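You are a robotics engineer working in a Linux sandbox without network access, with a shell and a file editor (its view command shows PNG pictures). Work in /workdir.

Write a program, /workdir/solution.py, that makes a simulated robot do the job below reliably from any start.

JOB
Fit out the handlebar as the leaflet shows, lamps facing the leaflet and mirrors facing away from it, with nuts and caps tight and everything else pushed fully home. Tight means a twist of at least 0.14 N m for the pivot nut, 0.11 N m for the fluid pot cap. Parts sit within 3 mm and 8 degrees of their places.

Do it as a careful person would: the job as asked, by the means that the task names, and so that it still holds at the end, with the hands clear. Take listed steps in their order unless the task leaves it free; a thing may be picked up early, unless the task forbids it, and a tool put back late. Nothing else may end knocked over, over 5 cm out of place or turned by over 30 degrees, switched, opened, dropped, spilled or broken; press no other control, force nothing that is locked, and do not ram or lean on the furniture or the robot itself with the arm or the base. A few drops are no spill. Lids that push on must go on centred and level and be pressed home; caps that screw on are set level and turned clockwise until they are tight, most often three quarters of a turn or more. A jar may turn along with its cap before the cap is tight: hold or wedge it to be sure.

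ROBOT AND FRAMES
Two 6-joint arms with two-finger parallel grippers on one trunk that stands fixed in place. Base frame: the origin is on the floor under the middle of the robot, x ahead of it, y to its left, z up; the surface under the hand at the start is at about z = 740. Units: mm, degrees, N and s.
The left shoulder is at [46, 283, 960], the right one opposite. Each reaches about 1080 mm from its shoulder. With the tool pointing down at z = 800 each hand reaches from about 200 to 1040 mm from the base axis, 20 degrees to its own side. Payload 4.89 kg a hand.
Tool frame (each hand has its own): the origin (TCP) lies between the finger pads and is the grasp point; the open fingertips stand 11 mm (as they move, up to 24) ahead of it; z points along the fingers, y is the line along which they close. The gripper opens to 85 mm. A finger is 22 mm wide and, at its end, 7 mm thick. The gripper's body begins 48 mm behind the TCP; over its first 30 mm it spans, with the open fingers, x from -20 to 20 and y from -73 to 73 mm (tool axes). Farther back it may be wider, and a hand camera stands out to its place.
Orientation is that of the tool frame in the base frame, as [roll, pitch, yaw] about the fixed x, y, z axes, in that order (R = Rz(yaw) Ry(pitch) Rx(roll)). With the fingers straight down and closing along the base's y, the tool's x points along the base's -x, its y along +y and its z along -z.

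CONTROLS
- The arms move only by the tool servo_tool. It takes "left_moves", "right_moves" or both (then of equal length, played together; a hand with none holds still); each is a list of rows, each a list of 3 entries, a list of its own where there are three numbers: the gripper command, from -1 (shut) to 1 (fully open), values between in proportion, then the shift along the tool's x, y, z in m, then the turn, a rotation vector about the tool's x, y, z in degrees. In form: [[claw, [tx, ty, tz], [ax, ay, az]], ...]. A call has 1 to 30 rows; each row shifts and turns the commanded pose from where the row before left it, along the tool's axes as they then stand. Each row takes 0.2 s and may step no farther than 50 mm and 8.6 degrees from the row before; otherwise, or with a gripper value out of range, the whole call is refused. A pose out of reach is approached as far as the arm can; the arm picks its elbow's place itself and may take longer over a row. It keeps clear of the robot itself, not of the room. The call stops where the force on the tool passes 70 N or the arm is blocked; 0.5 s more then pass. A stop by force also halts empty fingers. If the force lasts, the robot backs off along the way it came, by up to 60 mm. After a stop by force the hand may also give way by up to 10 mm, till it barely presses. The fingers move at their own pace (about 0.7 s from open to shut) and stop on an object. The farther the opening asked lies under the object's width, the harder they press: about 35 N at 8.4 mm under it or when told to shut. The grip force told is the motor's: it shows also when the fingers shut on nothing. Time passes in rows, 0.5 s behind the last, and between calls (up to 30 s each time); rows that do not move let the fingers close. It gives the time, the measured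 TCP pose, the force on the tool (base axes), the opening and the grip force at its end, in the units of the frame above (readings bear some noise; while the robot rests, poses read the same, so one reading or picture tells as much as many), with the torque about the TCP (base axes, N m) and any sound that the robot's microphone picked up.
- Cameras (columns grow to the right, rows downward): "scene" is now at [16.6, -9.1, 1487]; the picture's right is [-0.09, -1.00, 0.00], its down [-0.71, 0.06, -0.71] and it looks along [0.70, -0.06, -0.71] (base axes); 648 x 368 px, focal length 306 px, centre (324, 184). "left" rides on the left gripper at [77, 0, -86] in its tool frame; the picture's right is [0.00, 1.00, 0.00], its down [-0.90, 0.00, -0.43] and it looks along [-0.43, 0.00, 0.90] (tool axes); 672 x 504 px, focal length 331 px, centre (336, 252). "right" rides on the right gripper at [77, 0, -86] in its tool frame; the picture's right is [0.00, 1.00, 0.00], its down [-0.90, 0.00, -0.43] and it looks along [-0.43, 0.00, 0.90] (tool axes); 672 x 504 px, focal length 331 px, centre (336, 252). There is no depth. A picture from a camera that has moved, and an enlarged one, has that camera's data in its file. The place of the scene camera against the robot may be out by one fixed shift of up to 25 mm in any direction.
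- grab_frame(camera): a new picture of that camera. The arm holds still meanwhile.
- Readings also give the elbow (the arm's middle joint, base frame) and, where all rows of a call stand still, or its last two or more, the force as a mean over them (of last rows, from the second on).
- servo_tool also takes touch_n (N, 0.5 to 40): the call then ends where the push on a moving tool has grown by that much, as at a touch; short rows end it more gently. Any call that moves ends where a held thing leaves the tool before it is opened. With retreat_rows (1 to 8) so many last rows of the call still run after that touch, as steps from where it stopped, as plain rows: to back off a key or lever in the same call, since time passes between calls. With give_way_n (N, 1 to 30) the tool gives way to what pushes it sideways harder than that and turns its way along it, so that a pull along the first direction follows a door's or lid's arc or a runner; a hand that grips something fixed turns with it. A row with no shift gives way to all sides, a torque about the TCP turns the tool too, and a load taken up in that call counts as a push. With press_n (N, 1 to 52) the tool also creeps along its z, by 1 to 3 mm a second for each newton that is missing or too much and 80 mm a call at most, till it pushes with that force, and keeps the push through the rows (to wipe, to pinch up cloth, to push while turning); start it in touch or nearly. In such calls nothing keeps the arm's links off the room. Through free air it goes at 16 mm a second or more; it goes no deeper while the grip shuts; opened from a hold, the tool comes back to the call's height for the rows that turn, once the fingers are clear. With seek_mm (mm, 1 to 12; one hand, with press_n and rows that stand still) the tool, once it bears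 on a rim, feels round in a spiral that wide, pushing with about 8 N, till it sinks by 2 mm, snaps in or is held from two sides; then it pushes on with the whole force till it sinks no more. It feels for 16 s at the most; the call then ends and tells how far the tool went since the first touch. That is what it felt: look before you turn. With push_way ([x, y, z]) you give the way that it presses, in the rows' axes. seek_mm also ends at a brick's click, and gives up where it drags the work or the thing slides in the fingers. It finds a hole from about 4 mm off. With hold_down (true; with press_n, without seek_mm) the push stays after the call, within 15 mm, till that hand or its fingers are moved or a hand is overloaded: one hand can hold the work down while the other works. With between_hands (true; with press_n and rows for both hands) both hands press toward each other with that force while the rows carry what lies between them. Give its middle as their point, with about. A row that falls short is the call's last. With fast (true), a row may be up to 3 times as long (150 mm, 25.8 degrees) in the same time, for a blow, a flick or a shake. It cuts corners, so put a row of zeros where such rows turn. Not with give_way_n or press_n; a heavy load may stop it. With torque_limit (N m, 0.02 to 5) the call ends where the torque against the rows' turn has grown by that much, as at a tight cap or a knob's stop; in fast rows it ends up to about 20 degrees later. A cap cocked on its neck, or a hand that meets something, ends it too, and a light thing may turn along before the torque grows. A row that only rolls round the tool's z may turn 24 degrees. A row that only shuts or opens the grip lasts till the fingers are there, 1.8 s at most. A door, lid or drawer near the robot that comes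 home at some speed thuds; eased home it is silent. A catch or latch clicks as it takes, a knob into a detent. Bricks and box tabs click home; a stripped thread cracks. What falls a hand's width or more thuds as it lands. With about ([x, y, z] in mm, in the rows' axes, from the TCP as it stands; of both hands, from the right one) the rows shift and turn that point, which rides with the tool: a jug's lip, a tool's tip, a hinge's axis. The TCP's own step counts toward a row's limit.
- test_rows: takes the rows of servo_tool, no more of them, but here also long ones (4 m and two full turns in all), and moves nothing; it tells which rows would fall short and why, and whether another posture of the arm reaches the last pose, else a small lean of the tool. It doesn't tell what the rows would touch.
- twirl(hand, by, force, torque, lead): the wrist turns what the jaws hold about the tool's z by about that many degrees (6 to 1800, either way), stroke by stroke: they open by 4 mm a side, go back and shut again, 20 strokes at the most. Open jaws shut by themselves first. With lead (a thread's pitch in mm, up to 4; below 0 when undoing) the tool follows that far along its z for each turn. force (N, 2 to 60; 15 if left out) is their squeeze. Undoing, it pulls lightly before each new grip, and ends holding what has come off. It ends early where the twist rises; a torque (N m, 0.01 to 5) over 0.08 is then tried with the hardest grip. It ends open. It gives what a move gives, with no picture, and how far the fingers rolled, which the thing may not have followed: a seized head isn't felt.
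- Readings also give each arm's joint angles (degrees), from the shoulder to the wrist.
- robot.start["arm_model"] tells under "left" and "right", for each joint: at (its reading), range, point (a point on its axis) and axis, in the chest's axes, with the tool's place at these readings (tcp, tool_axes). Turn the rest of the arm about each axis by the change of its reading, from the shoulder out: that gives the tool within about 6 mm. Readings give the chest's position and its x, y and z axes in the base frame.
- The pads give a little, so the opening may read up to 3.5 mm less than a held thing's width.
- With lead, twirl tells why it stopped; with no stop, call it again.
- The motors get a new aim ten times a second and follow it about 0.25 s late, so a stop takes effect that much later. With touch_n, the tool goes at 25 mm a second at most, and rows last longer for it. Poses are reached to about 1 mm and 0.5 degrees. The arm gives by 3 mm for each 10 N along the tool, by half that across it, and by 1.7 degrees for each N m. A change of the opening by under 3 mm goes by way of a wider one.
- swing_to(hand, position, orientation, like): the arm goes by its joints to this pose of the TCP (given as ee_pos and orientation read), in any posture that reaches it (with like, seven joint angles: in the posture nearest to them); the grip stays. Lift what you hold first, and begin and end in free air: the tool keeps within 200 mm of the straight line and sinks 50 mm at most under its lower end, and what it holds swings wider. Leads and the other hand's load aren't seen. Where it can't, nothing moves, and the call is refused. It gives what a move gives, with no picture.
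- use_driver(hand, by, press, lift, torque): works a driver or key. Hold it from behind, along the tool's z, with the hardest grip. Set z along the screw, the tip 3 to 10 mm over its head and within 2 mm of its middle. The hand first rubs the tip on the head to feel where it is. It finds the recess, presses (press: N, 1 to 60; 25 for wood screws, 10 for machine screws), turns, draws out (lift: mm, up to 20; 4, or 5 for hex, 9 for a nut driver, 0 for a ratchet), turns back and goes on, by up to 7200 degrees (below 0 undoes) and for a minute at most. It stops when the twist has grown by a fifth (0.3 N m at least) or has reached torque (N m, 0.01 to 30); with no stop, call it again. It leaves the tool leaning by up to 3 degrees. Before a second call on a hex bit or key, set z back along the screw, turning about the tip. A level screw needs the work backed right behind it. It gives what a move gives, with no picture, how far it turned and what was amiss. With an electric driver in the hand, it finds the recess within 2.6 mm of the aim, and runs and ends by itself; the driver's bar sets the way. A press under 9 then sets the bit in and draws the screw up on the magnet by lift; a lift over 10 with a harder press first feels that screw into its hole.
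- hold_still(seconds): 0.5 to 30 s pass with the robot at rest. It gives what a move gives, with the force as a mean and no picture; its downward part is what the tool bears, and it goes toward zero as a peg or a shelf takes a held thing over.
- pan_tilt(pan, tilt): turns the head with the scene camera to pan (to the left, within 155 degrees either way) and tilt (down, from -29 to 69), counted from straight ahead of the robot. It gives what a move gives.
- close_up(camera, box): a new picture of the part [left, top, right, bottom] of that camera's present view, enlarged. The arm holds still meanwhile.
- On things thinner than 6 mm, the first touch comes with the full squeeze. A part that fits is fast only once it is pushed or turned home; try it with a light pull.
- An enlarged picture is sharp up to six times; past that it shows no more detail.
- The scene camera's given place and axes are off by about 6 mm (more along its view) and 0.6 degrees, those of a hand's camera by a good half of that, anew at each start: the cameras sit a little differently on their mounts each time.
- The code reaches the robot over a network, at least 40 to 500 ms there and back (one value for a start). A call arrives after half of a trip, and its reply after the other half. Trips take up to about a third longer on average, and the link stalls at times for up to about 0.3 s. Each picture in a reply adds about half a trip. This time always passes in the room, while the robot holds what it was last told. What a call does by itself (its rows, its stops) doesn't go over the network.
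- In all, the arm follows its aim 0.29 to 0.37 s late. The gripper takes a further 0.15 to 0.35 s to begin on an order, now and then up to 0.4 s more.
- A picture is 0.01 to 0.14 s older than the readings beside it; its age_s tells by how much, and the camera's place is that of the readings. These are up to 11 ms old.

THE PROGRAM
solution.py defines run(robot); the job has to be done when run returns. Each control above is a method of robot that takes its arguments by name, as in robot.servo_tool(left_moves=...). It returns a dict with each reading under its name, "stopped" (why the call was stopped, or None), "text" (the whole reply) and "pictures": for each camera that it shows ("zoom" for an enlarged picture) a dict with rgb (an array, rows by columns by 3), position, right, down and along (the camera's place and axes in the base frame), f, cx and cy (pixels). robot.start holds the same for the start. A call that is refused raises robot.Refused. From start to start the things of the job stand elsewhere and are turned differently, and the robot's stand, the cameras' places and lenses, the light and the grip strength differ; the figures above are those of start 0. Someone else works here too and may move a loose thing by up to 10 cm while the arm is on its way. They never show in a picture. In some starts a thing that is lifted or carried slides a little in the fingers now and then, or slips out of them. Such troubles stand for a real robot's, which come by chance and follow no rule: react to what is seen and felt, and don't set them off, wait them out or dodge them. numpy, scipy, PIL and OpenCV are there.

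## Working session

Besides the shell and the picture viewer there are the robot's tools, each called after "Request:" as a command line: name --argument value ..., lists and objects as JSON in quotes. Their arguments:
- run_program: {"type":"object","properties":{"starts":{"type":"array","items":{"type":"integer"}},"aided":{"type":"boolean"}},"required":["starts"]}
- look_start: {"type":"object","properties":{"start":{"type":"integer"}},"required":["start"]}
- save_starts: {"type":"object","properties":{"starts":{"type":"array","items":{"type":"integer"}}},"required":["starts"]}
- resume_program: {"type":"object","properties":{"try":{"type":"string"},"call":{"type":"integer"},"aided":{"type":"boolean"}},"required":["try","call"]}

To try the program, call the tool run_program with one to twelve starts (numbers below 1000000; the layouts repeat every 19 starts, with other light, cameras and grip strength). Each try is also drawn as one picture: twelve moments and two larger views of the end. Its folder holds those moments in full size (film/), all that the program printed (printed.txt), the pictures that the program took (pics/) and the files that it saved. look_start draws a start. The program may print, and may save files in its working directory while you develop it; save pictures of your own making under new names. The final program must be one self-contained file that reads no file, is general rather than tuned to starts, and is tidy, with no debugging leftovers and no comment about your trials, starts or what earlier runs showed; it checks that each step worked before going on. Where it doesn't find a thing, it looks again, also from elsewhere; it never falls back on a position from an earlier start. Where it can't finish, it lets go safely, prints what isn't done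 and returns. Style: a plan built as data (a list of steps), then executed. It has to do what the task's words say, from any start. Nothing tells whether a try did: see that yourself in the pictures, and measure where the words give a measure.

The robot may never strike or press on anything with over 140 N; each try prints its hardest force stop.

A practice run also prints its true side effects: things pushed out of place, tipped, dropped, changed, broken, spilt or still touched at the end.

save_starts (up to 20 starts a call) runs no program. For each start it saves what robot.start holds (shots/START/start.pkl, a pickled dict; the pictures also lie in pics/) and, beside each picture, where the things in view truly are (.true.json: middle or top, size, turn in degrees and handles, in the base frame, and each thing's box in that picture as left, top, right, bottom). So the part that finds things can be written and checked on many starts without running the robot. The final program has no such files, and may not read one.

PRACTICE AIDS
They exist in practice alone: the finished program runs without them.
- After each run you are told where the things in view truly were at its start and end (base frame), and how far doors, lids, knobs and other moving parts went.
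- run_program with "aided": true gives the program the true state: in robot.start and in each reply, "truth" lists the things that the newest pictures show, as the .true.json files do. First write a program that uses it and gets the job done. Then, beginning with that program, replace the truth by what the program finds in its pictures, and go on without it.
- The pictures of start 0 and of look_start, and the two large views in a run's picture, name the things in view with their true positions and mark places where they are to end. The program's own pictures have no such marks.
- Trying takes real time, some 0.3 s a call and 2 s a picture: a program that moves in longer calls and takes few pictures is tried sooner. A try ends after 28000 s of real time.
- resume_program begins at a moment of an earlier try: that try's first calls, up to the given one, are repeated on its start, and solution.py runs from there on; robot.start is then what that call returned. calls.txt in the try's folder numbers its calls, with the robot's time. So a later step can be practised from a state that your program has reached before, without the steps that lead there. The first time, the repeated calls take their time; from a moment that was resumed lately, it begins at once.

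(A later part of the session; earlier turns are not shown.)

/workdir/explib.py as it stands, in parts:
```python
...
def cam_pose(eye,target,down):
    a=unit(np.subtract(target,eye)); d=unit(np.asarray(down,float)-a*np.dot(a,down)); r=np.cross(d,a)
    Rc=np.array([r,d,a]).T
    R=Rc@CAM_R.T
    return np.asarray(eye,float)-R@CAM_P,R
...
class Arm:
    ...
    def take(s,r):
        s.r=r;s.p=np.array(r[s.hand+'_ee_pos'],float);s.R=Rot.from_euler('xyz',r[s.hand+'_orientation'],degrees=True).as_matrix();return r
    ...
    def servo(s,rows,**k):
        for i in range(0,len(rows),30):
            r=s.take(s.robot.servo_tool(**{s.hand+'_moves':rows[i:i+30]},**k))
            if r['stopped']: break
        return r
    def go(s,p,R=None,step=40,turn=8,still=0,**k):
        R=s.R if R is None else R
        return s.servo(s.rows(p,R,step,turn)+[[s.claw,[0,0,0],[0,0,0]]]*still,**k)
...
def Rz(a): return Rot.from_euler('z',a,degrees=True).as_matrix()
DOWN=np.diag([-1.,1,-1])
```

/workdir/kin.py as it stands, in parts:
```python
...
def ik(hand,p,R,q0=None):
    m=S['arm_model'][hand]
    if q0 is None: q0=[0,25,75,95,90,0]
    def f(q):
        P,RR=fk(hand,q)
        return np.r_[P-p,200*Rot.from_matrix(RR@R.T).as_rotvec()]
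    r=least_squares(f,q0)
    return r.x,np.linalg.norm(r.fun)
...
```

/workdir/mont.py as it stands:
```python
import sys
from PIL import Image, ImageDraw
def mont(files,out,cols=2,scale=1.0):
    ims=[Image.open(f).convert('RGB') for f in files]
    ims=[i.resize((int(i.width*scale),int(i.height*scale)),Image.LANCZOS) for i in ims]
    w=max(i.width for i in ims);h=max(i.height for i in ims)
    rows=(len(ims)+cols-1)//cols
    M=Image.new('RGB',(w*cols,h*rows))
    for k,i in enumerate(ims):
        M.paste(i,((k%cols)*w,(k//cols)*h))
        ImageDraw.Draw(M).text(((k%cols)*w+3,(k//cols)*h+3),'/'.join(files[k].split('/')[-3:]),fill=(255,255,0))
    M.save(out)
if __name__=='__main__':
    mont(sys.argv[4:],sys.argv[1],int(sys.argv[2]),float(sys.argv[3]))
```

Request:
run_program --starts '[0]'

```text
start 0: the program ran to its end; ended at 16 s after 17 calls; force stops 0; side effects: none; picture: runs/005_start0/film.png
truly, at the start (base frame, mm): ribbed grip middle [579.0, 258.0, 764.0], turned 180.0 degrees; brake lever middle [660.0, 148.0, 755.0], turned 90.0 degrees; ribbed grip middle [579.0, -338.0, 764.0], turned 0.0 degrees; brake lever middle [651.0, -228.0, 755.0], turned -94.0 degrees; bar-end weight middle [580.0, 376.0, 764.0], turned -180.0 degrees; yellow-button switch pod middle [551.0, 126.0, 764.0], turned -167.0 degrees; bar-end weight middle [580.0, -456.0, 764.0], turned 0.0 degrees; red-button switch pod middle [551.0, -198.0, 766.0], turned -4.0 degrees; handlebar mirror middle [846.0, 340.0, 836.0], turned -90.0 degrees; pivot nut middle [535.0, 5.0, 750.0], turned -73.0 degrees; fluid pot cap middle [635.0, -47.0, 747.0], turned -87.0 degrees; indicator lamp middle [659.0, 388.0, 770.0], turned -90.0 degrees; handlebar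 mirror middle [846.0, -420.0, 836.0], turned -90.0 degrees; pivot nut middle [634.0, -103.0, 750.0], turned -88.0 degrees; fluid pot cap middle [612.0, 21.0, 747.0], turned -64.0 degrees; indicator lamp middle [659.0, -468.0, 770.0], turned -90.0 degrees
truly, at the end (base frame, mm): ribbed grip middle [579.0, 258.0, 764.0], turned 180.0 degrees; brake lever middle [660.0, 148.0, 755.0], turned 90.0 degrees; ribbed grip middle [579.0, -338.0, 764.0], turned 0.0 degrees; brake lever middle [651.0, -228.0, 755.0], turned -94.0 degrees; bar-end weight middle [580.0, 376.0, 764.0], turned -180.0 degrees; yellow-button switch pod middle [551.0, 126.0, 764.0], turned -167.0 degrees; red-button switch pod middle [551.0, -198.0, 766.0], turned -4.0 degrees; handlebar mirror middle [846.0, 340.0, 836.0], turned -90.0 degrees; pivot nut middle [535.0, 5.0, 750.0], turned -73.0 degrees; fluid pot cap middle [635.0, -47.0, 747.0], turned -87.0 degrees; indicator lamp middle [659.0, 388.0, 770.0], turned -90.0 degrees; handlebar mirror middle [846.0, -420.0, 836.0], turned -90.0 degrees; pivot nut middle [634.0, -103.0, 750.0], turned -88.0 degrees; fluid pot cap middle [612.0, 21.0, 747.0], turned -64.0 degrees; blue key middle [580.0, -40.0, 769.0], turned -90.0 degrees; headlamp middle [660.0, 298.0, 784.0], turned -90.0 degrees
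time: 2.1
left_ee_pos: [499.0, 450.6, 1100.0]
left_orientation: [-179.8, 0.0, 180.0]
left_force: [0.1, -0.7, 0.1]
left_moment: [-0.01, -0.01, -0.01]
left_finger_gap: 85.4
left_finger_force: 0.0
left_joint angles: [-21.8, -9.6, 0.0, 105.0, 95.3, 89.8, -21.8]
left_elbow: [-2.3, 387.0, 1378.3]
right_ee_pos: [530.8, -179.5, 1075.8]
right_orientation: [180.0, 0.0, -180.0]
right_force: [0.6, -0.2, -0.5]
right_moment: [-0.02, -0.03, 0.0]
right_finger_gap: 85.0
right_finger_force: 0.1
right_joint angles: [12.3, 3.4, 0.0, 96.4, 99.8, 90.0, 12.3]
right_elbow: [83.8, -405.9, 1383.2]
left joints allow a turn about the tool's z of: [150.0, -190.0]
chest position: [-0.1, 0.1, 960.1]
chest axes: [[1.0, 0.0001, 0.0], [-0.0001, 1.0, -0.0001], [0.0, 0.0001, 1.0]]
head pan, tilt: [-5.1, 45.1] dict_keys(['stopped', 'text', 'time', 'left_ee_pos', 'left_orientation', 'left_force', 'left_moment', 'left_finger_gap', 'left_finger_force', 'left_joint angles', 'left_elbow', 'right_ee_pos', 'right_orientation', 'right_force', 'right_moment', 'right_finger_gap', 'right_finger_force', 'right_joint angles', 'right_elbow', "left joints allow a turn about the tool's z of", 'chest position', 'chest axes', 'head pan, tilt', 'pictures'])
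time: 4.0
left_ee_pos: [499.0, 450.9, 1100.0]
left_orientation: [180.0, 0.0, -180.0]
left_force: [-0.3, -0.1, 0.7]
left_moment: [-0.01, 0.0, 0.0]
left_finger_gap: 85.4
left_finger_force: 0.1
left_joint angles: [-21.7, -9.6, 0.0, 105.0, 95.4, 90.0, -21.7]
left_elbow: [-2.3, 387.0, 1378.3]
right_ee_pos: [698.8, -99.4, 1100.7]
right_orientation: [-179.9, -0.1, -180.0]
right_force: [0.6, -0.2, -0.2]
right_moment: [0.02, 0.02, 0.01]
right_finger_gap: 85.0
right_finger_force: 0.0
right_joint angles: [15.8, 29.7, 0.0, 58.3, 87.9, 90.0, 15.8]
right_elbow: [262.8, -355.2, 1330.8]
right joints allow a turn about the tool's z of: [160.0, -190.0]
chest position: [0.0, 0.1, 960.1]
chest axes: [[1.0, 0.0001, 0.0], [-0.0001, 1.0, -0.0001], [0.0, 0.0001, 1.0]]
head pan, tilt: [-5.1, 45.1]
leaf [ 808.9 -120.  1032.9] [ 811.  -120.  1031.3] 0.14 None []
leaf [ 831.9 -225.2  984.2] [ 829.6 -223.3  986.1] 0.32 None []
leaf [ 831.9 -105.2  984.2] [ 834.1 -108.1  982.2] 0.42 None []
```

```bash
cd /workdir; ls runs/005_start0/pics/*png | tail -n +4; python3 - <<'EOF'
from PIL import Image
import glob
fs=sorted(glob.glob('/workdir/runs/005_start0/pics/*png'))[3:]
ims=[Image.open(f).rotate(180) for f in fs]
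sel=[1,3,4,5,8,9]
M=Image.new('RGB',(672*3,504*2))
for k,i in enumerate(sel): M.paste(ims[i],((k%3)*672,(k//3)*504))
M.save('/tmp/m.png')
EOF
```

```text
runs/005_start0/pics/005_right.png
runs/005_start0/pics/006_zoom.png
runs/005_start0/pics/008_right.png
runs/005_start0/pics/009_zoom.png
runs/005_start0/pics/010_zoom.png
runs/005_start0/pics/011_zoom.png
runs/005_start0/pics/012_zoom.png
runs/005_start0/pics/015_right.png
runs/005_start0/pics/016_zoom.png
runs/005_start0/pics/017_zoom.png
runs/005_start0/pics/018_zoom.png
runs/005_start0/pics/019_zoom.png
```

View /tmp/m.png

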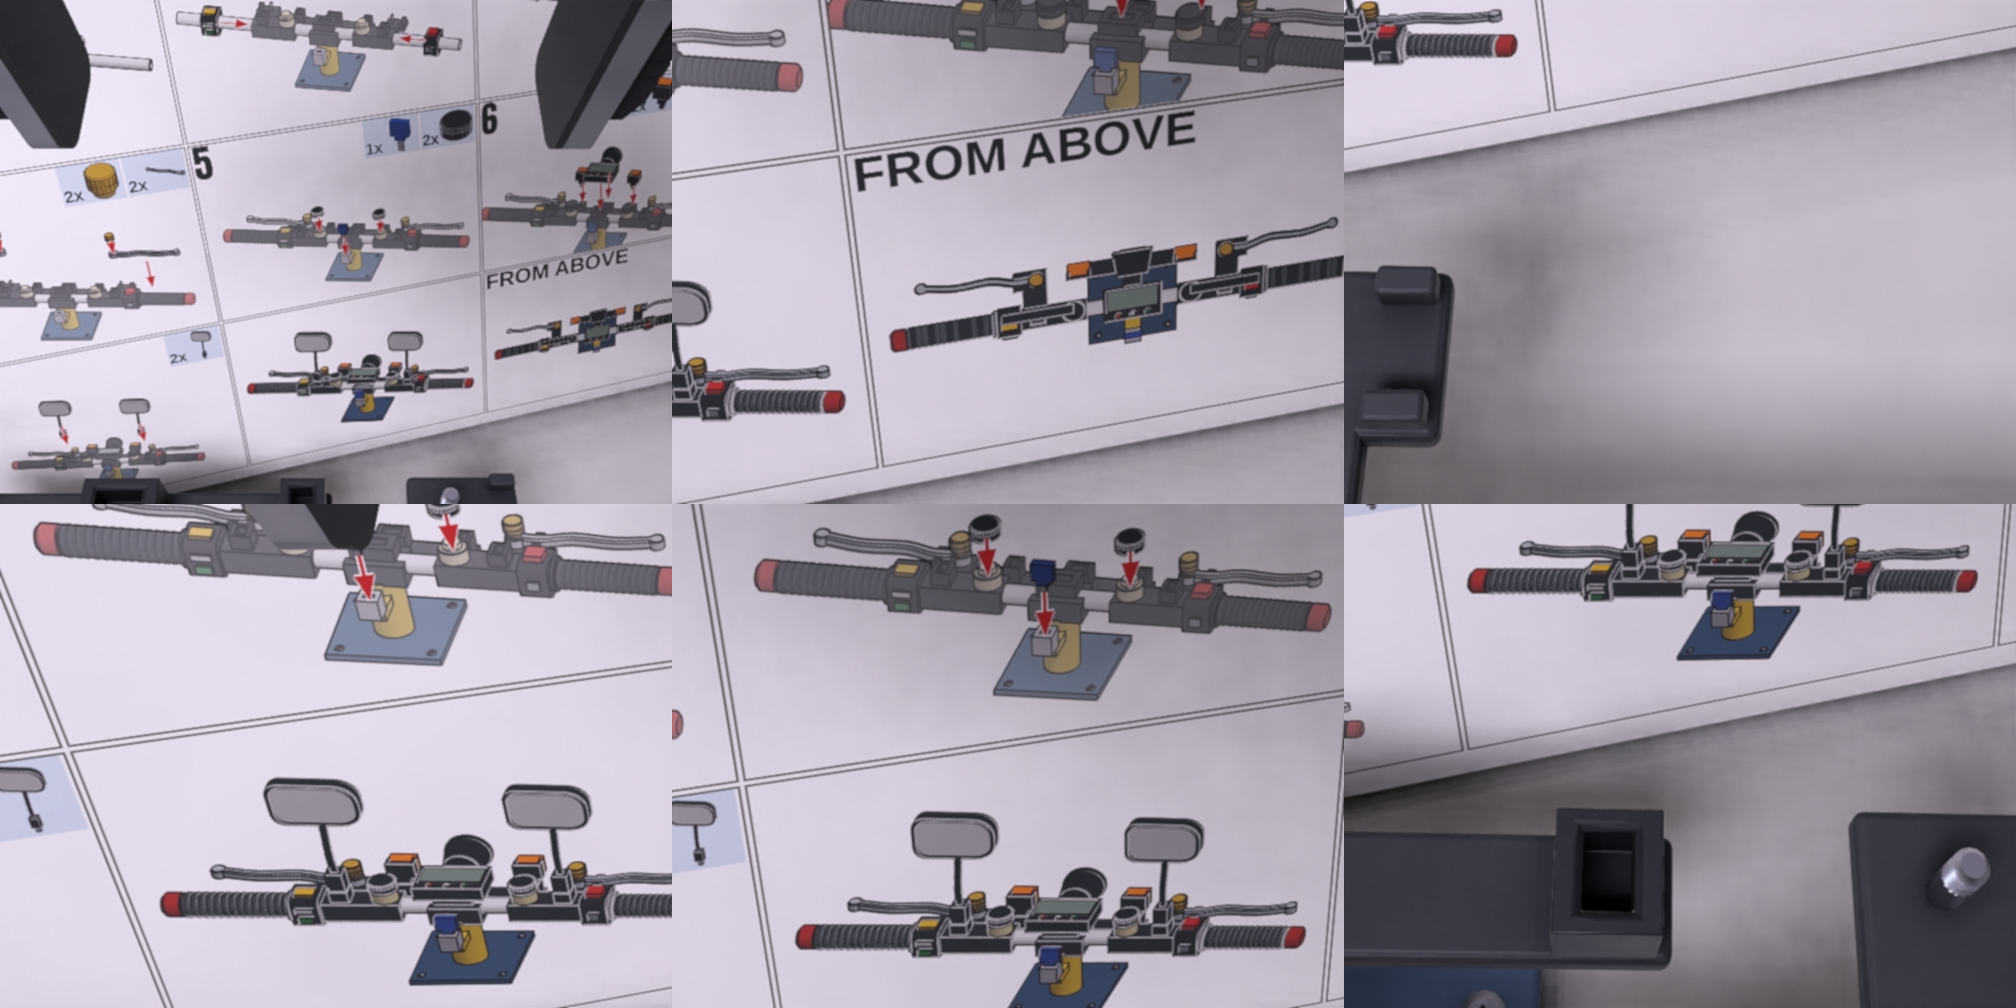

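```bash
cd /workdir; cat explib.py > solution.py; cat >> solution.py <<'EOF'
def run(robot):
    L=Arm(robot,'left');A=Arm(robot,'right')
    r=L.go([500,450,1100],DOWN)
    robot.pan_tilt(pan=100,tilt=0); r=robot.grab_frame(camera='scene')
    def show(tag,r): print(tag,r['time'],r['right_ee_pos'],r['right_orientation'],r['right_force'])
    show('a',A.go([700,-100,1000],DOWN))
    for i in range(3): show('zero',A.servo([[1,[0,0,0],[0,0,0]]]*2))
    show('hold',A.take(robot.hold_still(seconds=1)))
    for i in range(5): show('+y .5',A.servo([[1,[0,0.0005,0],[0,0,0]]]))
    for i in range(5): show('-y .5',A.servo([[1,[0,-0.0005,0],[0,0,0]]]))
    for i in range(3): show('-y 40',A.servo([[1,[0,-0.04,0],[0,0,0]]]))
    for i in range(3): show('+y 40',A.servo([[1,[0,0.04,0],[0,0,0]]]))
    for i in range(2): show('+x 40',A.servo([[1,[-0.04,0,0],[0,0,0]]]))
    show('zero',A.servo([[1,[0,0,0],[0,0,0]]]*4))
    for i in range(2): show('-x 40',A.servo([[1,[0.04,0,0],[0,0,0]]]))
    show('zero',A.servo([[1,[0,0,0],[0,0,0]]]*4))
    show('turn+shift',A.servo([[1,[0.04,0,0],[0,0,8]]]))
    show('zero',A.servo([[1,[0,0,0],[0,0,0]]]*4))
    for k in range(3): show('goto',A.go([650,-100,950],DOWN))
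    for k in range(3): show('goto',A.go([820,-60,950],DOWN))
    for k in range(3): show('goto',A.go([600,-300,900],Rz(90)@DOWN))
    for c in (0.5,0,-0.5,-0.8,-1,0,1):
        r=A.servo([[c,[0,0,0],[0,0,0]]]); print(c,r['time'],r['right_finger_gap'],r['right_finger_force'])
        if c in (0,-1,-0.5): robot.grab_frame(camera='right')
    print(robot.test_rows(right_moves=[[1,[0,0.5,0],[0,0,0]]]))
EOF
```

```text
(no output)
```

Request:
run_program --starts '[0]'

```text
start 0: the program ran to its end; ended at 72 s after 53 calls; force stops 0; side effects: none; picture: runs/006_start0/film.png
truly, at the start (base frame, mm): ribbed grip middle [579.0, 258.0, 764.0], turned 180.0 degrees; brake lever middle [660.0, 148.0, 755.0], turned 90.0 degrees; ribbed grip middle [579.0, -338.0, 764.0], turned 0.0 degrees; brake lever middle [651.0, -228.0, 755.0], turned -94.0 degrees; bar-end weight middle [580.0, 376.0, 764.0], turned -180.0 degrees; yellow-button switch pod middle [551.0, 126.0, 764.0], turned -167.0 degrees; bar-end weight middle [580.0, -456.0, 764.0], turned 0.0 degrees; red-button switch pod middle [551.0, -198.0, 766.0], turned -4.0 degrees; handlebar mirror middle [846.0, 340.0, 836.0], turned -90.0 degrees; pivot nut middle [535.0, 5.0, 750.0], turned -73.0 degrees; fluid pot cap middle [635.0, -47.0, 747.0], turned -87.0 degrees; indicator lamp middle [659.0, 388.0, 770.0], turned -90.0 degrees; handlebar mirror middle [846.0, -420.0, 836.0], turned -90.0 degrees; pivot nut middle [634.0, -103.0, 750.0], turned -88.0 degrees; fluid pot cap middle [612.0, 21.0, 747.0], turned -64.0 degrees; indicator lamp middle [659.0, -468.0, 770.0], turned -90.0 degrees
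truly, at the end (base frame, mm): ribbed grip middle [579.0, 258.0, 764.0], turned 180.0 degrees; brake lever middle [660.0, 148.0, 755.0], turned 90.0 degrees; ribbed grip middle [579.0, -338.0, 764.0], turned 0.0 degrees; brake lever middle [651.0, -228.0, 755.0], turned -94.0 degrees; bar-end weight middle [580.0, 376.0, 764.0], turned -180.0 degrees; yellow-button switch pod middle [551.0, 126.0, 764.0], turned -167.0 degrees; red-button switch pod middle [551.0, -198.0, 766.0], turned -4.0 degrees; handlebar mirror middle [846.0, 340.0, 836.0], turned -90.0 degrees; pivot nut middle [535.0, 5.0, 750.0], turned -73.0 degrees; fluid pot cap middle [635.0, -47.0, 747.0], turned -87.0 degrees; indicator lamp middle [659.0, 388.0, 770.0], turned -90.0 degrees; pivot nut middle [634.0, -103.0, 750.0], turned -88.0 degrees; fluid pot cap middle [612.0, 21.0, 747.0], turned -64.0 degrees; blue key middle [580.0, -40.0, 769.0], turned -90.0 degrees; headlamp middle [660.0, 298.0, 784.0], turned -90.0 degrees; speed display middle [658.0, -378.0, 763.0], turned -90.0 degrees
99.6] [180.0, 0.0, -180.0] [-0.2, -0.2, -0.5]
-y .5 21.5 [699.9, -98.3, 999.7] [180.0, 0.0, -180.0] [0.8, 0.1, 0.0]
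-y .5 22.7 [700.2, -99.5, 999.8] [180.0, 0.0, -180.0] [0.3, 0.1, 1.3]
-y .5 23.9 [700.2, -99.4, 999.8] [180.0, 0.0, -180.0] [-0.1, -0.1, 0.1]
-y .5 25.1 [700.2, -100.3, 999.9] [180.0, 0.0, -180.0] [1.0, -0.6, -0.3]
-y 40 26.3 [700.3, -139.2, 997.7] [179.9, 0.0, -180.0] [0.5, 0.3, -0.2]
-y 40 27.5 [700.8, -181.9, 997.4] [179.9, 0.0, -180.0] [0.4, -0.5, -1.2]
-y 40 28.8 [702.8, -223.2, 1000.3] [179.9, 0.0, -180.0] [0.5, -0.8, 0.3]
+y 40 30.0 [704.5, -181.6, 999.0] [-179.9, 0.0, -180.0] [-0.8, -0.2, 0.0]
+y 40 31.2 [702.7, -139.6, 1001.0] [-179.9, 0.0, -180.0] [0.0, 0.1, 0.0]
+y 40 32.4 [701.3, -102.6, 1001.4] [-179.9, 0.0, -180.0] [0.3, 0.8, -0.8]
+x 40 33.7 [741.5, -102.6, 1000.0] [180.0, -0.1, -180.0] [-0.9, 0.2, 0.4]
+x 40 34.9 [781.3, -101.4, 999.6] [180.0, -0.1, -180.0] [0.8, 0.1, -0.4]
zero 36.7 [781.1, -101.4, 999.3] [180.0, 0.0, -180.0] [-0.6, -0.7, -0.2]
-x 40 37.9 [742.5, -101.0, 998.9] [180.0, 0.1, -180.0] [-0.7, -0.1, -0.4]
-x 40 39.1 [701.9, -101.0, 1001.9] [180.0, 0.1, -180.0] [-1.5, 0.4, 0.8]
zero 40.8 [701.9, -100.9, 1001.7] [180.0, 0.0, -180.0] [0.5, 0.8, -0.6]
turn+shift 42.0 [659.8, -100.0, 1003.8] [180.0, 0.0, 171.9] [-0.6, 1.0, 0.3]
zero 43.8 [660.1, -100.0, 1003.7] [180.0, -0.1, 172.0] [0.5, 0.3, -0.5]
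goto 45.2 [650.2, -99.0, 948.0] [180.0, 0.3, 179.9] [0.0, -0.4, -0.5]
goto 46.4 [650.5, -100.3, 948.7] [180.0, -0.3, 179.8] [-0.7, 0.0, 0.5]
goto 47.6 [649.9, -100.4, 949.9] [179.9, 0.3, -179.7] [0.3, 0.3, 0.7]
goto 49.6 [817.5, -60.6, 950.1] [-179.8, -0.2, 179.9] [-0.3, -0.1, -0.5]
goto 50.8 [820.5, -60.2, 949.9] [-179.9, -0.1, 179.9] [0.7, -0.3, 0.0]
goto 52.0 [821.3, -59.0, 949.9] [179.7, -0.1, -179.7] [-0.2, -0.3, -0.7]
goto 55.3 [600.2, -302.0, 899.1] [-179.6, -0.2, -90.0] [-0.4, 0.1, -0.9]
goto 56.5 [599.9, -298.8, 900.9] [179.8, 0.1, -90.1] [-1.2, -0.1, 0.0]
goto 57.7 [601.0, -299.5, 899.2] [179.8, 0.1, -90.1] [0.2, 1.0, -0.4]
0.5 59.5 64.6 0.2
0 61.1 42.5 0.0
-0.5 63.2 21.2 0.1
-0.8 65.2 8.5 0.1
-1 66.8 0.0 28.1
0 69.1 42.5 0.0
1 71.8 85.3 0.1
{'stopped': None, 'text': "right hand would fall short: row 1 (row 1: the arm would meet the robot's body; short by 134.0 mm and 0.0 degrees; no clear posture reaches the last pose from here)", 'right hand would fall short': "row 1 (row 1: the arm would meet the robot's body; short by 134.0 mm and 0.0 degrees; no clear posture reaches the last pose from here)", 'pictures': {}}
```

```bash
cd /workdir; head -20 runs/006_start0/printed.txt; python3 mont.py /tmp/m.png 2 0.8 $(ls runs/006_start0/pics/*right.png | tail -n +2)
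```

```text
a 7.3 [699.3, -98.1, 1001.6] [-179.9, -0.1, -180.0] [0.0, 0.8, 0.2]
zero 8.7 [699.1, -98.5, 1001.6] [180.0, 0.0, -180.0] [0.3, 0.3, -0.5]
zero 10.0 [699.1, -98.5, 1001.6] [180.0, 0.0, -180.0] [-0.2, 0.0, 0.1]
zero 11.4 [699.1, -98.5, 1001.6] [180.0, 0.0, -180.0] [0.3, -0.3, 0.5]
hold 13.2 [699.1, -98.5, 1001.5] [180.0, 0.0, -180.0] [-0.2, 0.5, -0.4]
+y .5 14.4 [699.1, -98.5, 1001.5] [180.0, 0.0, -180.0] [0.2, -0.5, 0.1]
+y .5 15.6 [700.1, -98.5, 1000.8] [180.0, 0.0, -180.0] [0.4, 0.3, 0.4]
+y .5 16.8 [700.1, -98.5, 1000.7] [180.0, 0.0, -180.0] [-0.4, -0.3, 0.7]
+y .5 18.0 [699.8, -98.6, 999.9] [180.0, 0.0, -180.0] [0.1, 0.2, -0.5]
+y .5 19.2 [699.7, -97.4, 999.8] [180.0, 0.0, -180.0] [0.7, 0.8, 0.2]
-y .5 20.4 [699.9, -98.4, 999.6] [180.0, 0.0, -180.0] [-0.2, -0.2, -0.5]
-y .5 21.5 [699.9, -98.3, 999.7] [180.0, 0.0, -180.0] [0.8, 0.1, 0.0]
-y .5 22.7 [700.2, -99.5, 999.8] [180.0, 0.0, -180.0] [0.3, 0.1, 1.3]
-y .5 23.9 [700.2, -99.4, 999.8] [180.0, 0.0, -180.0] [-0.1, -0.1, 0.1]
-y .5 25.1 [700.2, -100.3, 999.9] [180.0, 0.0, -180.0] [1.0, -0.6, -0.3]
-y 40 26.3 [700.3, -139.2, 997.7] [179.9, 0.0, -180.0] [0.5, 0.3, -0.2]
-y 40 27.5 [700.8, -181.9, 997.4] [179.9, 0.0, -180.0] [0.4, -0.5, -1.2]
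-y 40 28.8 [702.8, -223.2, 1000.3] [179.9, 0.0, -180.0] [0.5, -0.8, 0.3]
+y 40 30.0 [704.5, -181.6, 999.0] [-179.9, 0.0, -180.0] [-0.8, -0.2, 0.0]
+y 40 31.2 [702.7, -139.6, 1001.0] [-179.9, 0.0, -180.0] [0.0, 0.1, 0.0]
```

View /tmp/m.png

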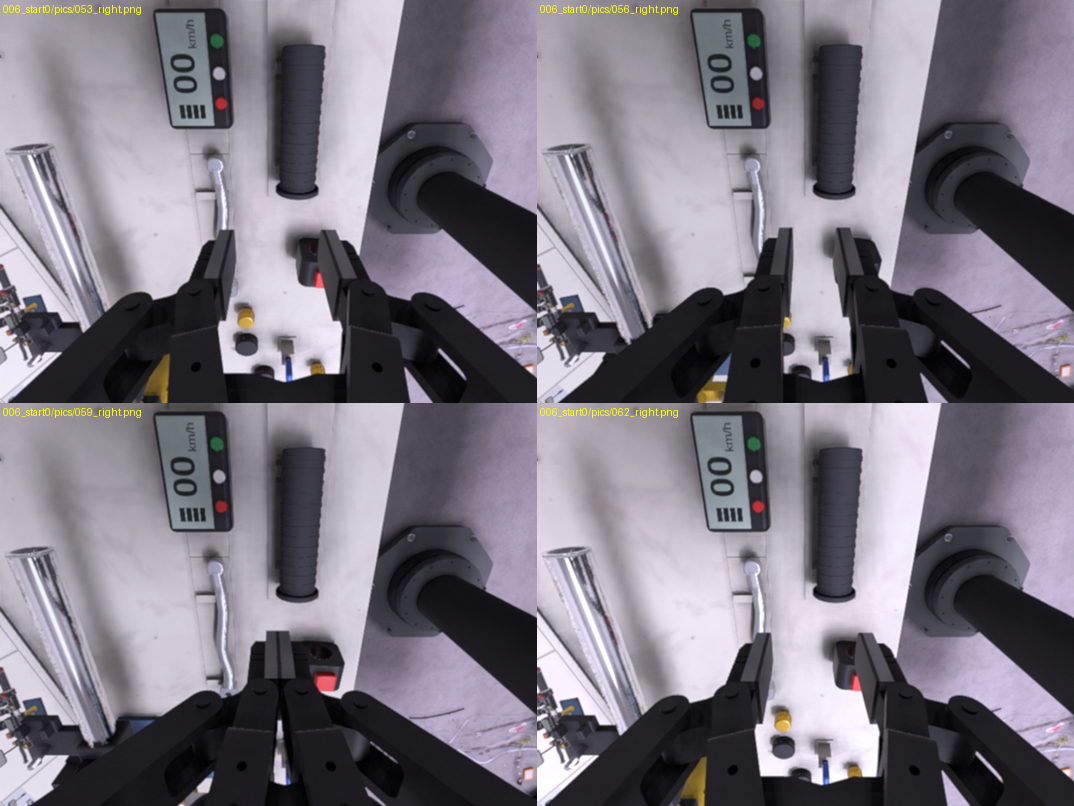

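```bash
cd /workdir; cat explib.py > solution.py; cat >> solution.py <<'EOF'
def run(robot):
    L=Arm(robot,'left');A=Arm(robot,'right')
    r=L.go([500,450,1100],DOWN)
    cp=A.p.copy();cR=A.R.copy()
    rng=np.random.default_rng(0)
    def mv(tag,p,R=DOWN,step=40,still=0,**k):
        nonlocal cp,cR
        rows=A.rows(p,R,step,8,cp,cR)+[[1,[0,0,0],[0,0,0]]]*still
        r=A.servo(rows,**k);d=np.array(p)-cp;cp=np.array(p,float);cR=R
        print(tag,np.round(d,1),'err',np.round(A.p-cp,1),np.round(np.degrees(Rot.from_matrix(A.R@R.T).as_rotvec()),1),r['time'])
    mv('a',[700,-200,1000])
    for step in (40,10,3):
        for d in ([0,40,0],[0,-40,0],[0,0,-40],[0,0,40],[40,0,0],[-40,0,0]):
            mv('s%d'%step,cp+d,step=step)
    for k in range(6): mv('z2',cp+[0,0,-2])
    for k in range(4): mv('z5',cp+[0,0,-5])
    for k in range(3): mv('touch',cp+[0,0,-10],touch_n=5)
    for k in range(3): mv('y.3',cp+[0,.3,0])
    for k in range(3): mv('y1',cp+[0,1,0])
    for k in range(4): mv('big',np.array([700,-200,1000])+rng.uniform(-80,80,3),still=2)
EOF
```

```text
(no output)
```

Request:
run_program --starts '[0]'

```text
start 0: the program ran to its end; ended at 76 s after 43 calls; force stops 0; side effects: none; picture: runs/007_start0/film.png
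truly, at the start (base frame, mm): ribbed grip middle [579.0, 258.0, 764.0], turned 180.0 degrees; brake lever middle [660.0, 148.0, 755.0], turned 90.0 degrees; ribbed grip middle [579.0, -338.0, 764.0], turned 0.0 degrees; brake lever middle [651.0, -228.0, 755.0], turned -94.0 degrees; bar-end weight middle [580.0, 376.0, 764.0], turned -180.0 degrees; yellow-button switch pod middle [551.0, 126.0, 764.0], turned -167.0 degrees; bar-end weight middle [580.0, -456.0, 764.0], turned 0.0 degrees; red-button switch pod middle [551.0, -198.0, 766.0], turned -4.0 degrees; handlebar mirror middle [846.0, 340.0, 836.0], turned -90.0 degrees; pivot nut middle [535.0, 5.0, 750.0], turned -73.0 degrees; fluid pot cap middle [635.0, -47.0, 747.0], turned -87.0 degrees; indicator lamp middle [659.0, 388.0, 770.0], turned -90.0 degrees; handlebar mirror middle [846.0, -420.0, 836.0], turned -90.0 degrees; pivot nut middle [634.0, -103.0, 750.0], turned -88.0 degrees; fluid pot cap middle [612.0, 21.0, 747.0], turned -64.0 degrees; indicator lamp middle [659.0, -468.0, 770.0], turned -90.0 degrees
truly, at the end (base frame, mm): ribbed grip middle [579.0, 258.0, 764.0], turned 180.0 degrees; brake lever middle [660.0, 148.0, 755.0], turned 90.0 degrees; ribbed grip middle [579.0, -338.0, 764.0], turned 0.0 degrees; brake lever middle [651.0, -228.0, 755.0], turned -94.0 degrees; bar-end weight middle [580.0, 376.0, 764.0], turned -180.0 degrees; yellow-button switch pod middle [551.0, 126.0, 764.0], turned -167.0 degrees; bar-end weight middle [580.0, -456.0, 764.0], turned 0.0 degrees; red-button switch pod middle [551.0, -198.0, 766.0], turned -4.0 degrees; handlebar mirror middle [846.0, 340.0, 836.0], turned -90.0 degrees; pivot nut middle [535.0, 5.0, 750.0], turned -73.0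 degrees; fluid pot cap middle [635.0, -47.0, 747.0], turned -87.0 degrees; indicator lamp middle [659.0, 388.0, 770.0], turned -90.0 degrees; handlebar mirror middle [846.0, -420.0, 836.0], turned -90.0 degrees; pivot nut middle [634.0, -103.0, 750.0], turned -88.0 degrees; fluid pot cap middle [612.0, 21.0, 747.0], turned -64.0 degrees; blue key middle [580.0, -40.0, 769.0], turned -90.0 degrees
a [169.2 -20.4 -75.8] err [-1.2 -0.1  0.6] [0.  0.1 0. ] 4.0
s40 [ 0. 40.  0.] err [-1.4  1.8 -0.4] [-0.1 -0.   0. ] 5.2
s40 [  0. -40.   0.] err [-0.8  2.1  0.4] [0.1 0.  0. ] 6.4
s40 [  0.   0. -40.] err [-0.2  2.3  0.6] [0.  0.1 0. ] 7.6
s40 [ 0.  0. 40.] err [-2.2  2.3  0.2] [ 0.  -0.1  0. ] 8.8
s40 [40.  0.  0.] err [-0.7  0.3 -0.9] [0.  0.1 0. ] 10.0
s40 [-40.   0.   0.] err [-0.8 -1.5 -0.3] [-0.  -0.2  0. ] 11.2
s10 [ 0. 40.  0.] err [ 0.5  0.9 -0.7] [-0. -0.  0.] 12.9
s10 [  0. -40.   0.] err [-0.1  0.5 -0.9] [0.1 0.  0. ] 14.7
s10 [  0.   0. -40.] err [-0.2 -1.6  0.4] [-0. -0.  0.] 16.5
s10 [ 0.  0. 40.] err [-1.  -0.3 -0.4] [-0. -0.  0.] 18.3
s10 [40.  0.  0.] err [ 0.  -0.3  0. ] [-0. -0.  0.] 20.1
s10 [-40.   0.   0.] err [-1.2 -0.7 -0.3] [-0.  -0.1  0. ] 21.9
s3 [ 0. 40.  0.] err [-0.2  0.   0.4] [-0. -0.  0.] 25.7
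s3 [  0. -40.   0.] err [ 0.3 -1.  -0.1] [-0. -0.  0.] 29.4
s3 [  0.   0. -40.] err [ 0.3 -1.7 -1. ] [-0. -0.  0.] 33.2
s3 [ 0.  0. 40.] err [ 0.6  0.1 -0.6] [-0. -0.  0.] 37.0
s3 [40.  0.  0.] err [-0.1 -0.2 -0.3] [-0. -0.  0.] 40.8
s3 [-40.   0.   0.] err [ 0.1  0.1 -0.4] [-0. -0.  0.] 44.6
z2 [ 0.  0. -2.] err [-0.2 -0.8 -0.6] [-0. -0.  0.] 45.8
z2 [ 0.  0. -2.] err [ 0.  -1.1 -0.4] [-0. -0.  0.] 47.0
z2 [ 0.  0. -2.] err [-0.2 -0.8 -0.6] [-0. -0.  0.] 48.2
z2 [ 0.  0. -2.] err [-0.1  0.1 -0.6] [-0. -0.  0.] 49.4
z2 [ 0.  0. -2.] err [-0.1  0.2 -0.7] [-0. -0.  0.] 50.5
z2 [ 0.  0. -2.] err [-0.3  0.2  0.3] [-0. -0.  0.] 51.8
z5 [ 0.  0. -5.] err [ 0.1 -1.   0.5] [-0. -0.  0.] 52.9
z5 [ 0.  0. -5.] err [-0.2 -0.9  0.7] [-0. -0.  0.] 54.1
z5 [ 0.  0. -5.] err [-0.6 -0.7  1. ] [-0. -0.  0.] 55.3
z5 [ 0.  0. -5.] err [-0.6  0.3 -0.1] [-0. -0.  0.] 56.5
touch [  0.   0. -10.] err [ 0.3  0.6 -0.5] [-0. -0.  0.] 57.9
touch [  0.   0. -10.] err [-1.   0.4 -0.5] [-0. -0.  0.] 59.3
touch [  0.   0. -10.] err [-0.7  0.7 -0.3] [-0. -0.  0.] 60.7
y.3 [0.  0.3 0. ] err [-0.7  0.4 -0.2] [-0. -0.  0.] 61.9
y.3 [0.  0.3 0. ] err [-0.1  0.8 -0.4] [-0. -0.  0.] 63.1
y.3 [0.  0.3 0. ] err [-0.2  0.3 -0.2] [-0. -0.  0.] 64.3
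y1 [0. 1. 0.] err [0.1 0.3 0.7] [-0. -0.  0.] 65.5
y1 [0. 1. 0.] err [0.1 0.3 0.5] [-0. -0.  0.] 66.7
y1 [0. 1. 0.] err [ 0.3  0.5 -0.1] [-0. -0.  0.] 67.8
big [ 21.9 -40.7 -11.4] err [ 1.5  0.9 -0.1] [-0. -0.  0.] 69.6
big [-99.3  87.  139.5] err [ 0.1 -1.5  1.6] [-0. -0.  0.] 72.0
big [ 94.4 -13.4 -59.1] err [ 1.8  0.5 -0.3] [-0. -0.  0.] 74.0
big [ 52.5  13.8 -86.5] err [ 2.7 -0.1  1.4] [-0. -0.  0.] 76.0
```

```bash
cd /workdir; cat > gen.py <<'EOF'
from kin import *
from explib import *
def view(target,dist,elev,az,roll=0):
    d=np.array([np.cos(np.radians(elev))*np.cos(np.radians(az)),np.cos(np.radians(elev))*np.sin(np.radians(az)),-np.sin(np.radians(elev))])
    eye=np.array(target)-dist*d
    down=Rz(az)@np.array([np.sin(np.radians(elev)),0,np.cos(np.radians(elev))])
    return eye,target,down
V={'right':[],'left':[]}
for hand,sg in (('right',-1),('left',1)):
    c=-36
    L=[((740,c,800),300,70,0),((740,c,800),280,65,40),((740,c,800),280,65,-40),((740,c,800),280,60,-sg*80),((720,c,790),260,80,sg*70),
       ((760,c,840),210,40,0),((770,c,840),200,68,0),((770,c+sg*100,840),190,68,0),((770,c+sg*100,840),190,60,-sg*70),((770,c+sg*100,840),190,65,sg*60),((770,c+sg*100,840),210,38,0),
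       ((750,c+sg*260,810),220,70,0),((750,c+sg*270,810),200,40,-sg*80),((750,c+sg*260,810),220,40,0),
       ((846,c+sg*380,830),300,45,0),((846,c+sg*380,830),300,50,-sg*60),
       ((620,c+sg*380,765),220,85,0),((620,c+sg*380,765),230,45,0),((620,c+sg*400,765),220,45,-sg*80),((630,c+sg*380,765),220,55,-sg*150),
       ((600,c+sg*190,765),220,85,0),((600,c+sg*190,765),230,48,0),((600,c+sg*190,765),220,50,-sg*80),((620,c+sg*200,765),220,60,-sg*150),
       ((590,c,760),200,85,0),((590,c,760),200,50,-sg*60)]
    for v in L:
        eye,t,down=view(*v)
        p,R=cam_pose(eye,t,down)
        q,e=ik(hand,p,R,[0,25,75,95,90,0])
        print(hand,v,np.round(p),np.round(q),round(e,1))
        if e<1: V[hand].append(([round(float(x),1) for x in eye],list(t),[round(float(x),3) for x in down]))
open('views.txt','w').write(repr(V))
EOF
python3 gen.py
```

```text
right ((740, -36, 800), 300, 70, 0) [706. -36. 989.] [20. 40. 58. 92. 88. 20.] 0.0
right ((740, -36, 800), 280, 65, 40) [708. -63. 967.] [ 18.  36.  68. 104.  90. -22.] 0.0
right ((740, -36, 800), 280, 65, -40) [708.  -9. 967.] [ 22.  40.  62. 101.  90.  62.] 0.0
right ((740, -36, 800), 280, 60, 80) [730. -92. 963.] [ 14.  35.  70. 108.  86. -66.] 0.0
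right ((720, -36, 790), 260, 80, -70) [722. -42. 943.] [ 15.  39.  68. 105.  75.  84.] 0.0
right ((760, -36, 840), 210, 40, 0) [705. -36. 929.] [ 24.  32.  90. 145. 100.  22.] 0.0
right ((770, -36, 840), 200, 68, 0) [767. -36. 935.] [19. 49. 50. 95. 89. 19.] 0.0
right ((770, -136, 840), 190, 68, 0) [ 770. -136.  926.] [ 11.  43.  62. 101.  89.  11.] 0.0
right ((770, -136, 840), 190, 60, 70) [ 766. -147.  925.] [ 10.  38.  71. 112.  86. -60.] 0.0
right ((770, -136, 840), 190, 65, -60) [ 768. -133.  926.] [ 12.  41.  66. 107.  90.  72.] 0.0
right ((770, -136, 840), 210, 38, 0) [ 712. -136.  927.] [ 15.  28. 100. 153.  97.  13.] 0.0
right ((750, -296, 810), 220, 70, 0) [ 743. -296.  924.] [ -1.  34.  77. 105.  90.  -1.] 0.0
right ((750, -306, 810), 200, 40, 80) [ 742. -353.  892.] [-14.  31.  91. 120.  66. -95.] 0.0
right ((750, -296, 810), 220, 40, 0) [ 687. -296.  905.] [ -1.  21. 113. 159.  90.  -1.] 0.0
right ((846, -416, 830), 300, 45, 0) [ 735. -416.  987.] [-13.  19.  99. 136.  86. -12.] 0.0
right ((846, -416, 830), 300, 50, 60) [ 798. -500.  996.] [-21.  32.  72. 106.  76. -81.] 0.0
right ((620, -416, 765), 220, 85, 0) [ 643. -416.  877.] [-11.  31.  88.  99.  94. -11.] 0.0
right ((620, -416, 765), 230, 45, 0) [ 559. -416.  872.] [-18.   9. 134. 161.  84. -17.] 0.0
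right ((620, -436, 765), 220, 45, 80) [ 611. -489.  865.] [ -29.   20.  111.  124.   72. -111.] 0.0
right ((630, -416, 765), 220, 55, 150) [ 661. -434.  873.] [ -15.   27.   95.  113.   88. -165.] 0.0
right ((600, -226, 765), 220, 85, 0) [ 623. -226.  877.] [ 5. 32. 86. 98. 88.  5.] 0.0
right ((600, -226, 765), 230, 48, 0) [ 544. -226.  875.] [  8.  12. 127. 156.  92.   8.] 0.0
right ((600, -226, 765), 220, 50, 80) [ 592. -271.  870.] [ -5.  17. 116. 134.  76. -85.] 0.0
right ((620, -236, 765), 220, 60, 150) [ 643. -249.  876.] [   3.   25.   99.  120.   88. -147.] 0.0
right ((590, -36, 760), 200, 85, 0) [615. -36. 852.] [21. 42. 73. 96. 83. 19.] 0.0
right ((590, -36, 760), 200, 50, 60) [574. -64. 849.] [ 19.  25. 110. 147.  80. -41.] 0.0
left ((740, -36, 800), 300, 70, 0) [706. -36. 989.] [25. 46. 46. 87. 88. 25.] 0.0
left ((740, -36, 800), 280, 65, 40) [708. -63. 967.] [27. 46. 50. 96. 90. 67.] 0.0
left ((740, -36, 800), 280, 65, -40) [708.  -9. 967.] [ 24.  41.  59. 100.  90. -16.] 0.0
left ((740, -36, 800), 280, 60, -80) [730.  20. 963.] [ 20.  40.  62. 105.  86. -60.] 0.0
left ((720, -36, 790), 260, 80, 70) [722. -30. 943.] [ 20.  44.  60. 103.  75.  90.] 0.0
left ((760, -36, 840), 210, 40, 0) [705. -36. 929.] [ 29.  38.  81. 140. 102.  27.] 0.0
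left ((770, -36, 840), 200, 68, 0) [767. -36. 935.] [23. 56. 37. 89. 89. 23.] 0.0
left ((770, 64, 840), 190, 68, 0) [770.  64. 926.] [17. 47. 54. 98. 89. 17.] 0.0
left ((770, 64, 840), 190, 60, -70) [766.  75. 925.] [ 15.  42.  65. 109.  86. -55.] 0.0
left ((770, 64, 840), 190, 65, 60) [768.  61. 926.] [ 17.  45.  58. 103.  90.  77.] 0.0
left ((770, 64, 840), 210, 38, 0) [712.  64. 927.] [ 21.  31.  93. 149.  99.  19.] 0.0
left ((750, 224, 810), 220, 70, 0) [743. 224. 924.] [  5.  36.  73. 104.  90.   5.] 0.0
left ((750, 234, 810), 200, 40, -80) [742. 281. 892.] [ -8.  31.  91. 123.  65. -88.] 0.0
left ((750, 224, 810), 220, 40, 0) [687. 224. 905.] [  7.  23. 110. 157.  93.   6.] 0.0
left ((846, 344, 830), 300, 45, 0) [735. 344. 987.] [ -6.  19.  98. 137.  88.  -5.] 0.0
left ((846, 344, 830), 300, 50, -60) [798. 428. 996.] [-16.  31.  74. 109.  76. -75.] 0.0
left ((620, 344, 765), 220, 85, 0) [643. 344. 877.] [-5. 31. 87. 98. 92. -5.] 0.0
left ((620, 344, 765), 230, 45, 0) [559. 344. 872.] [ -8.  10. 133. 162.  87.  -8.] 0.0
left ((620, 364, 765), 220, 45, -80) [611. 417. 865.] [ -22.   18.  114.  128.   71. -103.] 0.0
left ((630, 344, 765), 220, 55, -150) [661. 362. 873.] [  -9.   27.   95.  114.   87. -159.] 0.0
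left ((600, 154, 765), 220, 85, 0) [623. 154. 877.] [11. 35. 82. 96. 86. 11.] 0.0
left ((600, 154, 765), 230, 48, 0) [544. 154. 875.] [ 17.  16. 122. 153.  95.  16.] 0.0
left ((600, 154, 765), 220, 50, -80) [592. 199. 870.] [  3.  19. 113. 136.  76. -77.] 0.0
left ((620, 164, 765), 220, 60, -150) [643. 177. 876.] [   9.   28.   95.  119.   87. -141.] 0.0
left ((590, -36, 760), 200, 85, 0) [615. -36. 852.] [26. 47. 63. 92. 81. 24.] 0.0
left ((590, -36, 760), 200, 50, -60) [574.  -8. 849.] [ 25.  30. 103. 145.  82. -34.] 0.0
```

```bash
cd /workdir; cat explib.py > solution.py; echo "V=$(cat views.txt)" >> solution.py; cat >> solution.py <<'EOF'
def run(robot):
    L=Arm(robot,'left');A=Arm(robot,'right')
    r=L.go([500,450,1100],DOWN)
    log=[]
    for arm,park in ((A,[500,-520,1100]),(L,[500,450,1100])):
        arm.take(robot.hold_still(seconds=0.5))
        for eye,t,down in V[arm.hand]:
            p,R=cam_pose(eye,t,down)
            r=arm.go(p,R,still=2)
            if r['stopped']: print(r['stopped'])
            g=robot.grab_frame(camera=arm.hand)
            pic=g['pictures'][arm.hand]
            log.append(dict(hand=arm.hand,p=arm.p,R=arm.R,pic=pic))
        arm.go(arm.p+[0,0,150]);arm.go(park,DOWN)
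    pickle.dump(log,open('ba0.pkl','wb'))
EOF
```

```text
(no output)
```

Request:
run_program --starts '[0]'

```text
start 0: the program ran to its end; ended at 214 s after 111 calls; force stops 0; side effects: none; picture: runs/008_start0/film.png
truly, at the start (base frame, mm): ribbed grip middle [579.0, 258.0, 764.0], turned 180.0 degrees; brake lever middle [660.0, 148.0, 755.0], turned 90.0 degrees; ribbed grip middle [579.0, -338.0, 764.0], turned 0.0 degrees; brake lever middle [651.0, -228.0, 755.0], turned -94.0 degrees; bar-end weight middle [580.0, 376.0, 764.0], turned -180.0 degrees; yellow-button switch pod middle [551.0, 126.0, 764.0], turned -167.0 degrees; bar-end weight middle [580.0, -456.0, 764.0], turned 0.0 degrees; red-button switch pod middle [551.0, -198.0, 766.0], turned -4.0 degrees; handlebar mirror middle [846.0, 340.0, 836.0], turned -90.0 degrees; pivot nut middle [535.0, 5.0, 750.0], turned -73.0 degrees; fluid pot cap middle [635.0, -47.0, 747.0], turned -87.0 degrees; indicator lamp middle [659.0, 388.0, 770.0], turned -90.0 degrees; handlebar mirror middle [846.0, -420.0, 836.0], turned -90.0 degrees; pivot nut middle [634.0, -103.0, 750.0], turned -88.0 degrees; fluid pot cap middle [612.0, 21.0, 747.0], turned -64.0 degrees; indicator lamp middle [659.0, -468.0, 770.0], turned -90.0 degrees
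truly, at the end (base frame, mm): ribbed grip middle [579.0, 258.0, 764.0], turned 180.0 degrees; brake lever middle [660.0, 148.0, 755.0], turned 90.0 degrees; ribbed grip middle [579.0, -338.0, 764.0], turned 0.0 degrees; brake lever middle [651.0, -228.0, 755.0], turned -94.0 degrees; bar-end weight middle [580.0, 376.0, 764.0], turned -180.0 degrees; yellow-button switch pod middle [551.0, 126.0, 764.0], turned -167.0 degrees; bar-end weight middle [580.0, -456.0, 764.0], turned 0.0 degrees; red-button switch pod middle [551.0, -198.0, 766.0], turned -4.0 degrees; handlebar mirror middle [846.0, 340.0, 836.0], turned -90.0 degrees; pivot nut middle [535.0, 5.0, 750.0], turned -73.0 degrees; fluid pot cap middle [635.0, -47.0, 747.0], turned -87.0 degrees; indicator lamp middle [659.0, 388.0, 770.0], turned -90.0 degrees; handlebar mirror middle [846.0, -420.0, 836.0], turned -90.0 degrees; pivot nut middle [634.0, -103.0, 750.0], turned -88.0 degrees; fluid pot cap middle [612.0, 21.0, 747.0], turned -64.0 degrees; indicator lamp middle [659.0, -468.0, 770.0], turned -90.0 degrees
```

```bash
cd /workdir; ls runs/008_start0 . | head -40; python3 - <<'EOF'
import pickle,glob,numpy as np,cv2
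f=glob.glob('/workdir/runs/008_start0/**/ba0.pkl',recursive=True)+glob.glob('/workdir/ba0.pkl');print(f)
log=pickle.load(open(f[0],'rb'))
for e in log[:3]+log[26:29]:
    c=e['pic'];Rc=np.array([c['right'],c['down'],c['along']]).T
    print(np.round(e['R'].T@(c['position']-e['p']),2),np.round(e['R'].T@Rc,4).T.tolist(),c['f'])
def mont(idx,out,cols=3):
    ims=[]
    for i in idx:
        im=log[i]['pic']['rgb'][:420,:,::-1].copy();cv2.putText(im,str(i),(5,20),0,0.7,(0,255,255),2);ims.append(im)
    while len(ims)%cols: ims.append(ims[0]*0)
    cv2.imwrite(out,np.vstack([np.hstack(ims[i:i+cols]) for i in range(0,len(ims),cols)]))
mont([3,5,6,7,8,9,10,12,15],'/tmp/m.png')
mont([17,18,19,22,23,25,43,44,45],'/tmp/m2.png')
print(cv2.__version__)
EOF
```

```text
.:
explib.py
gen.py
kin.py
mont.py
pics
runs
shots
solution.py
start0
tri.py
views.txt

runs/008_start0:
ba0.pkl
calls.txt
film
film.png
pics
printed.txt
solution.py
['/workdir/runs/008_start0/ba0.pkl']
[ 77.14   0.7  -85.78] [[0.0, 1.0, -0.0001], [-0.9026, -0.0001, -0.4306], [-0.4306, 0.0001, 0.9026]] 331.4
[ 76.48   0.74 -86.17] [[0.001, 1.0, -0.0007], [-0.903, 0.0006, -0.4298], [-0.4298, 0.0011, 0.9029]] 331.4
[ 77.91   0.35 -85.83] [[0.0005, 1.0, 0.0012], [-0.9026, 0.0009, -0.4306], [-0.4306, -0.0008, 0.9026]] 331.4
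[ 7.711e+01 -6.000e-02 -8.587e+01] [[0.001, 1.0, 0.0003], [-0.9025, 0.0011, -0.4306], [-0.4306, 0.0002, 0.9025]] 331.4
[ 77.49  -0.27 -85.93] [[0.0003, 1.0, 0.0001], [-0.9025, 0.0003, -0.4305], [-0.4306, -0.0001, 0.9025]] 331.4
[ 76.62  -0.65 -86.27] [[0.0012, 1.0001, 0.0002], [-0.9031, 0.0012, -0.4294], [-0.4294, 0.0003, 0.903]] 331.4
4.12.0
```

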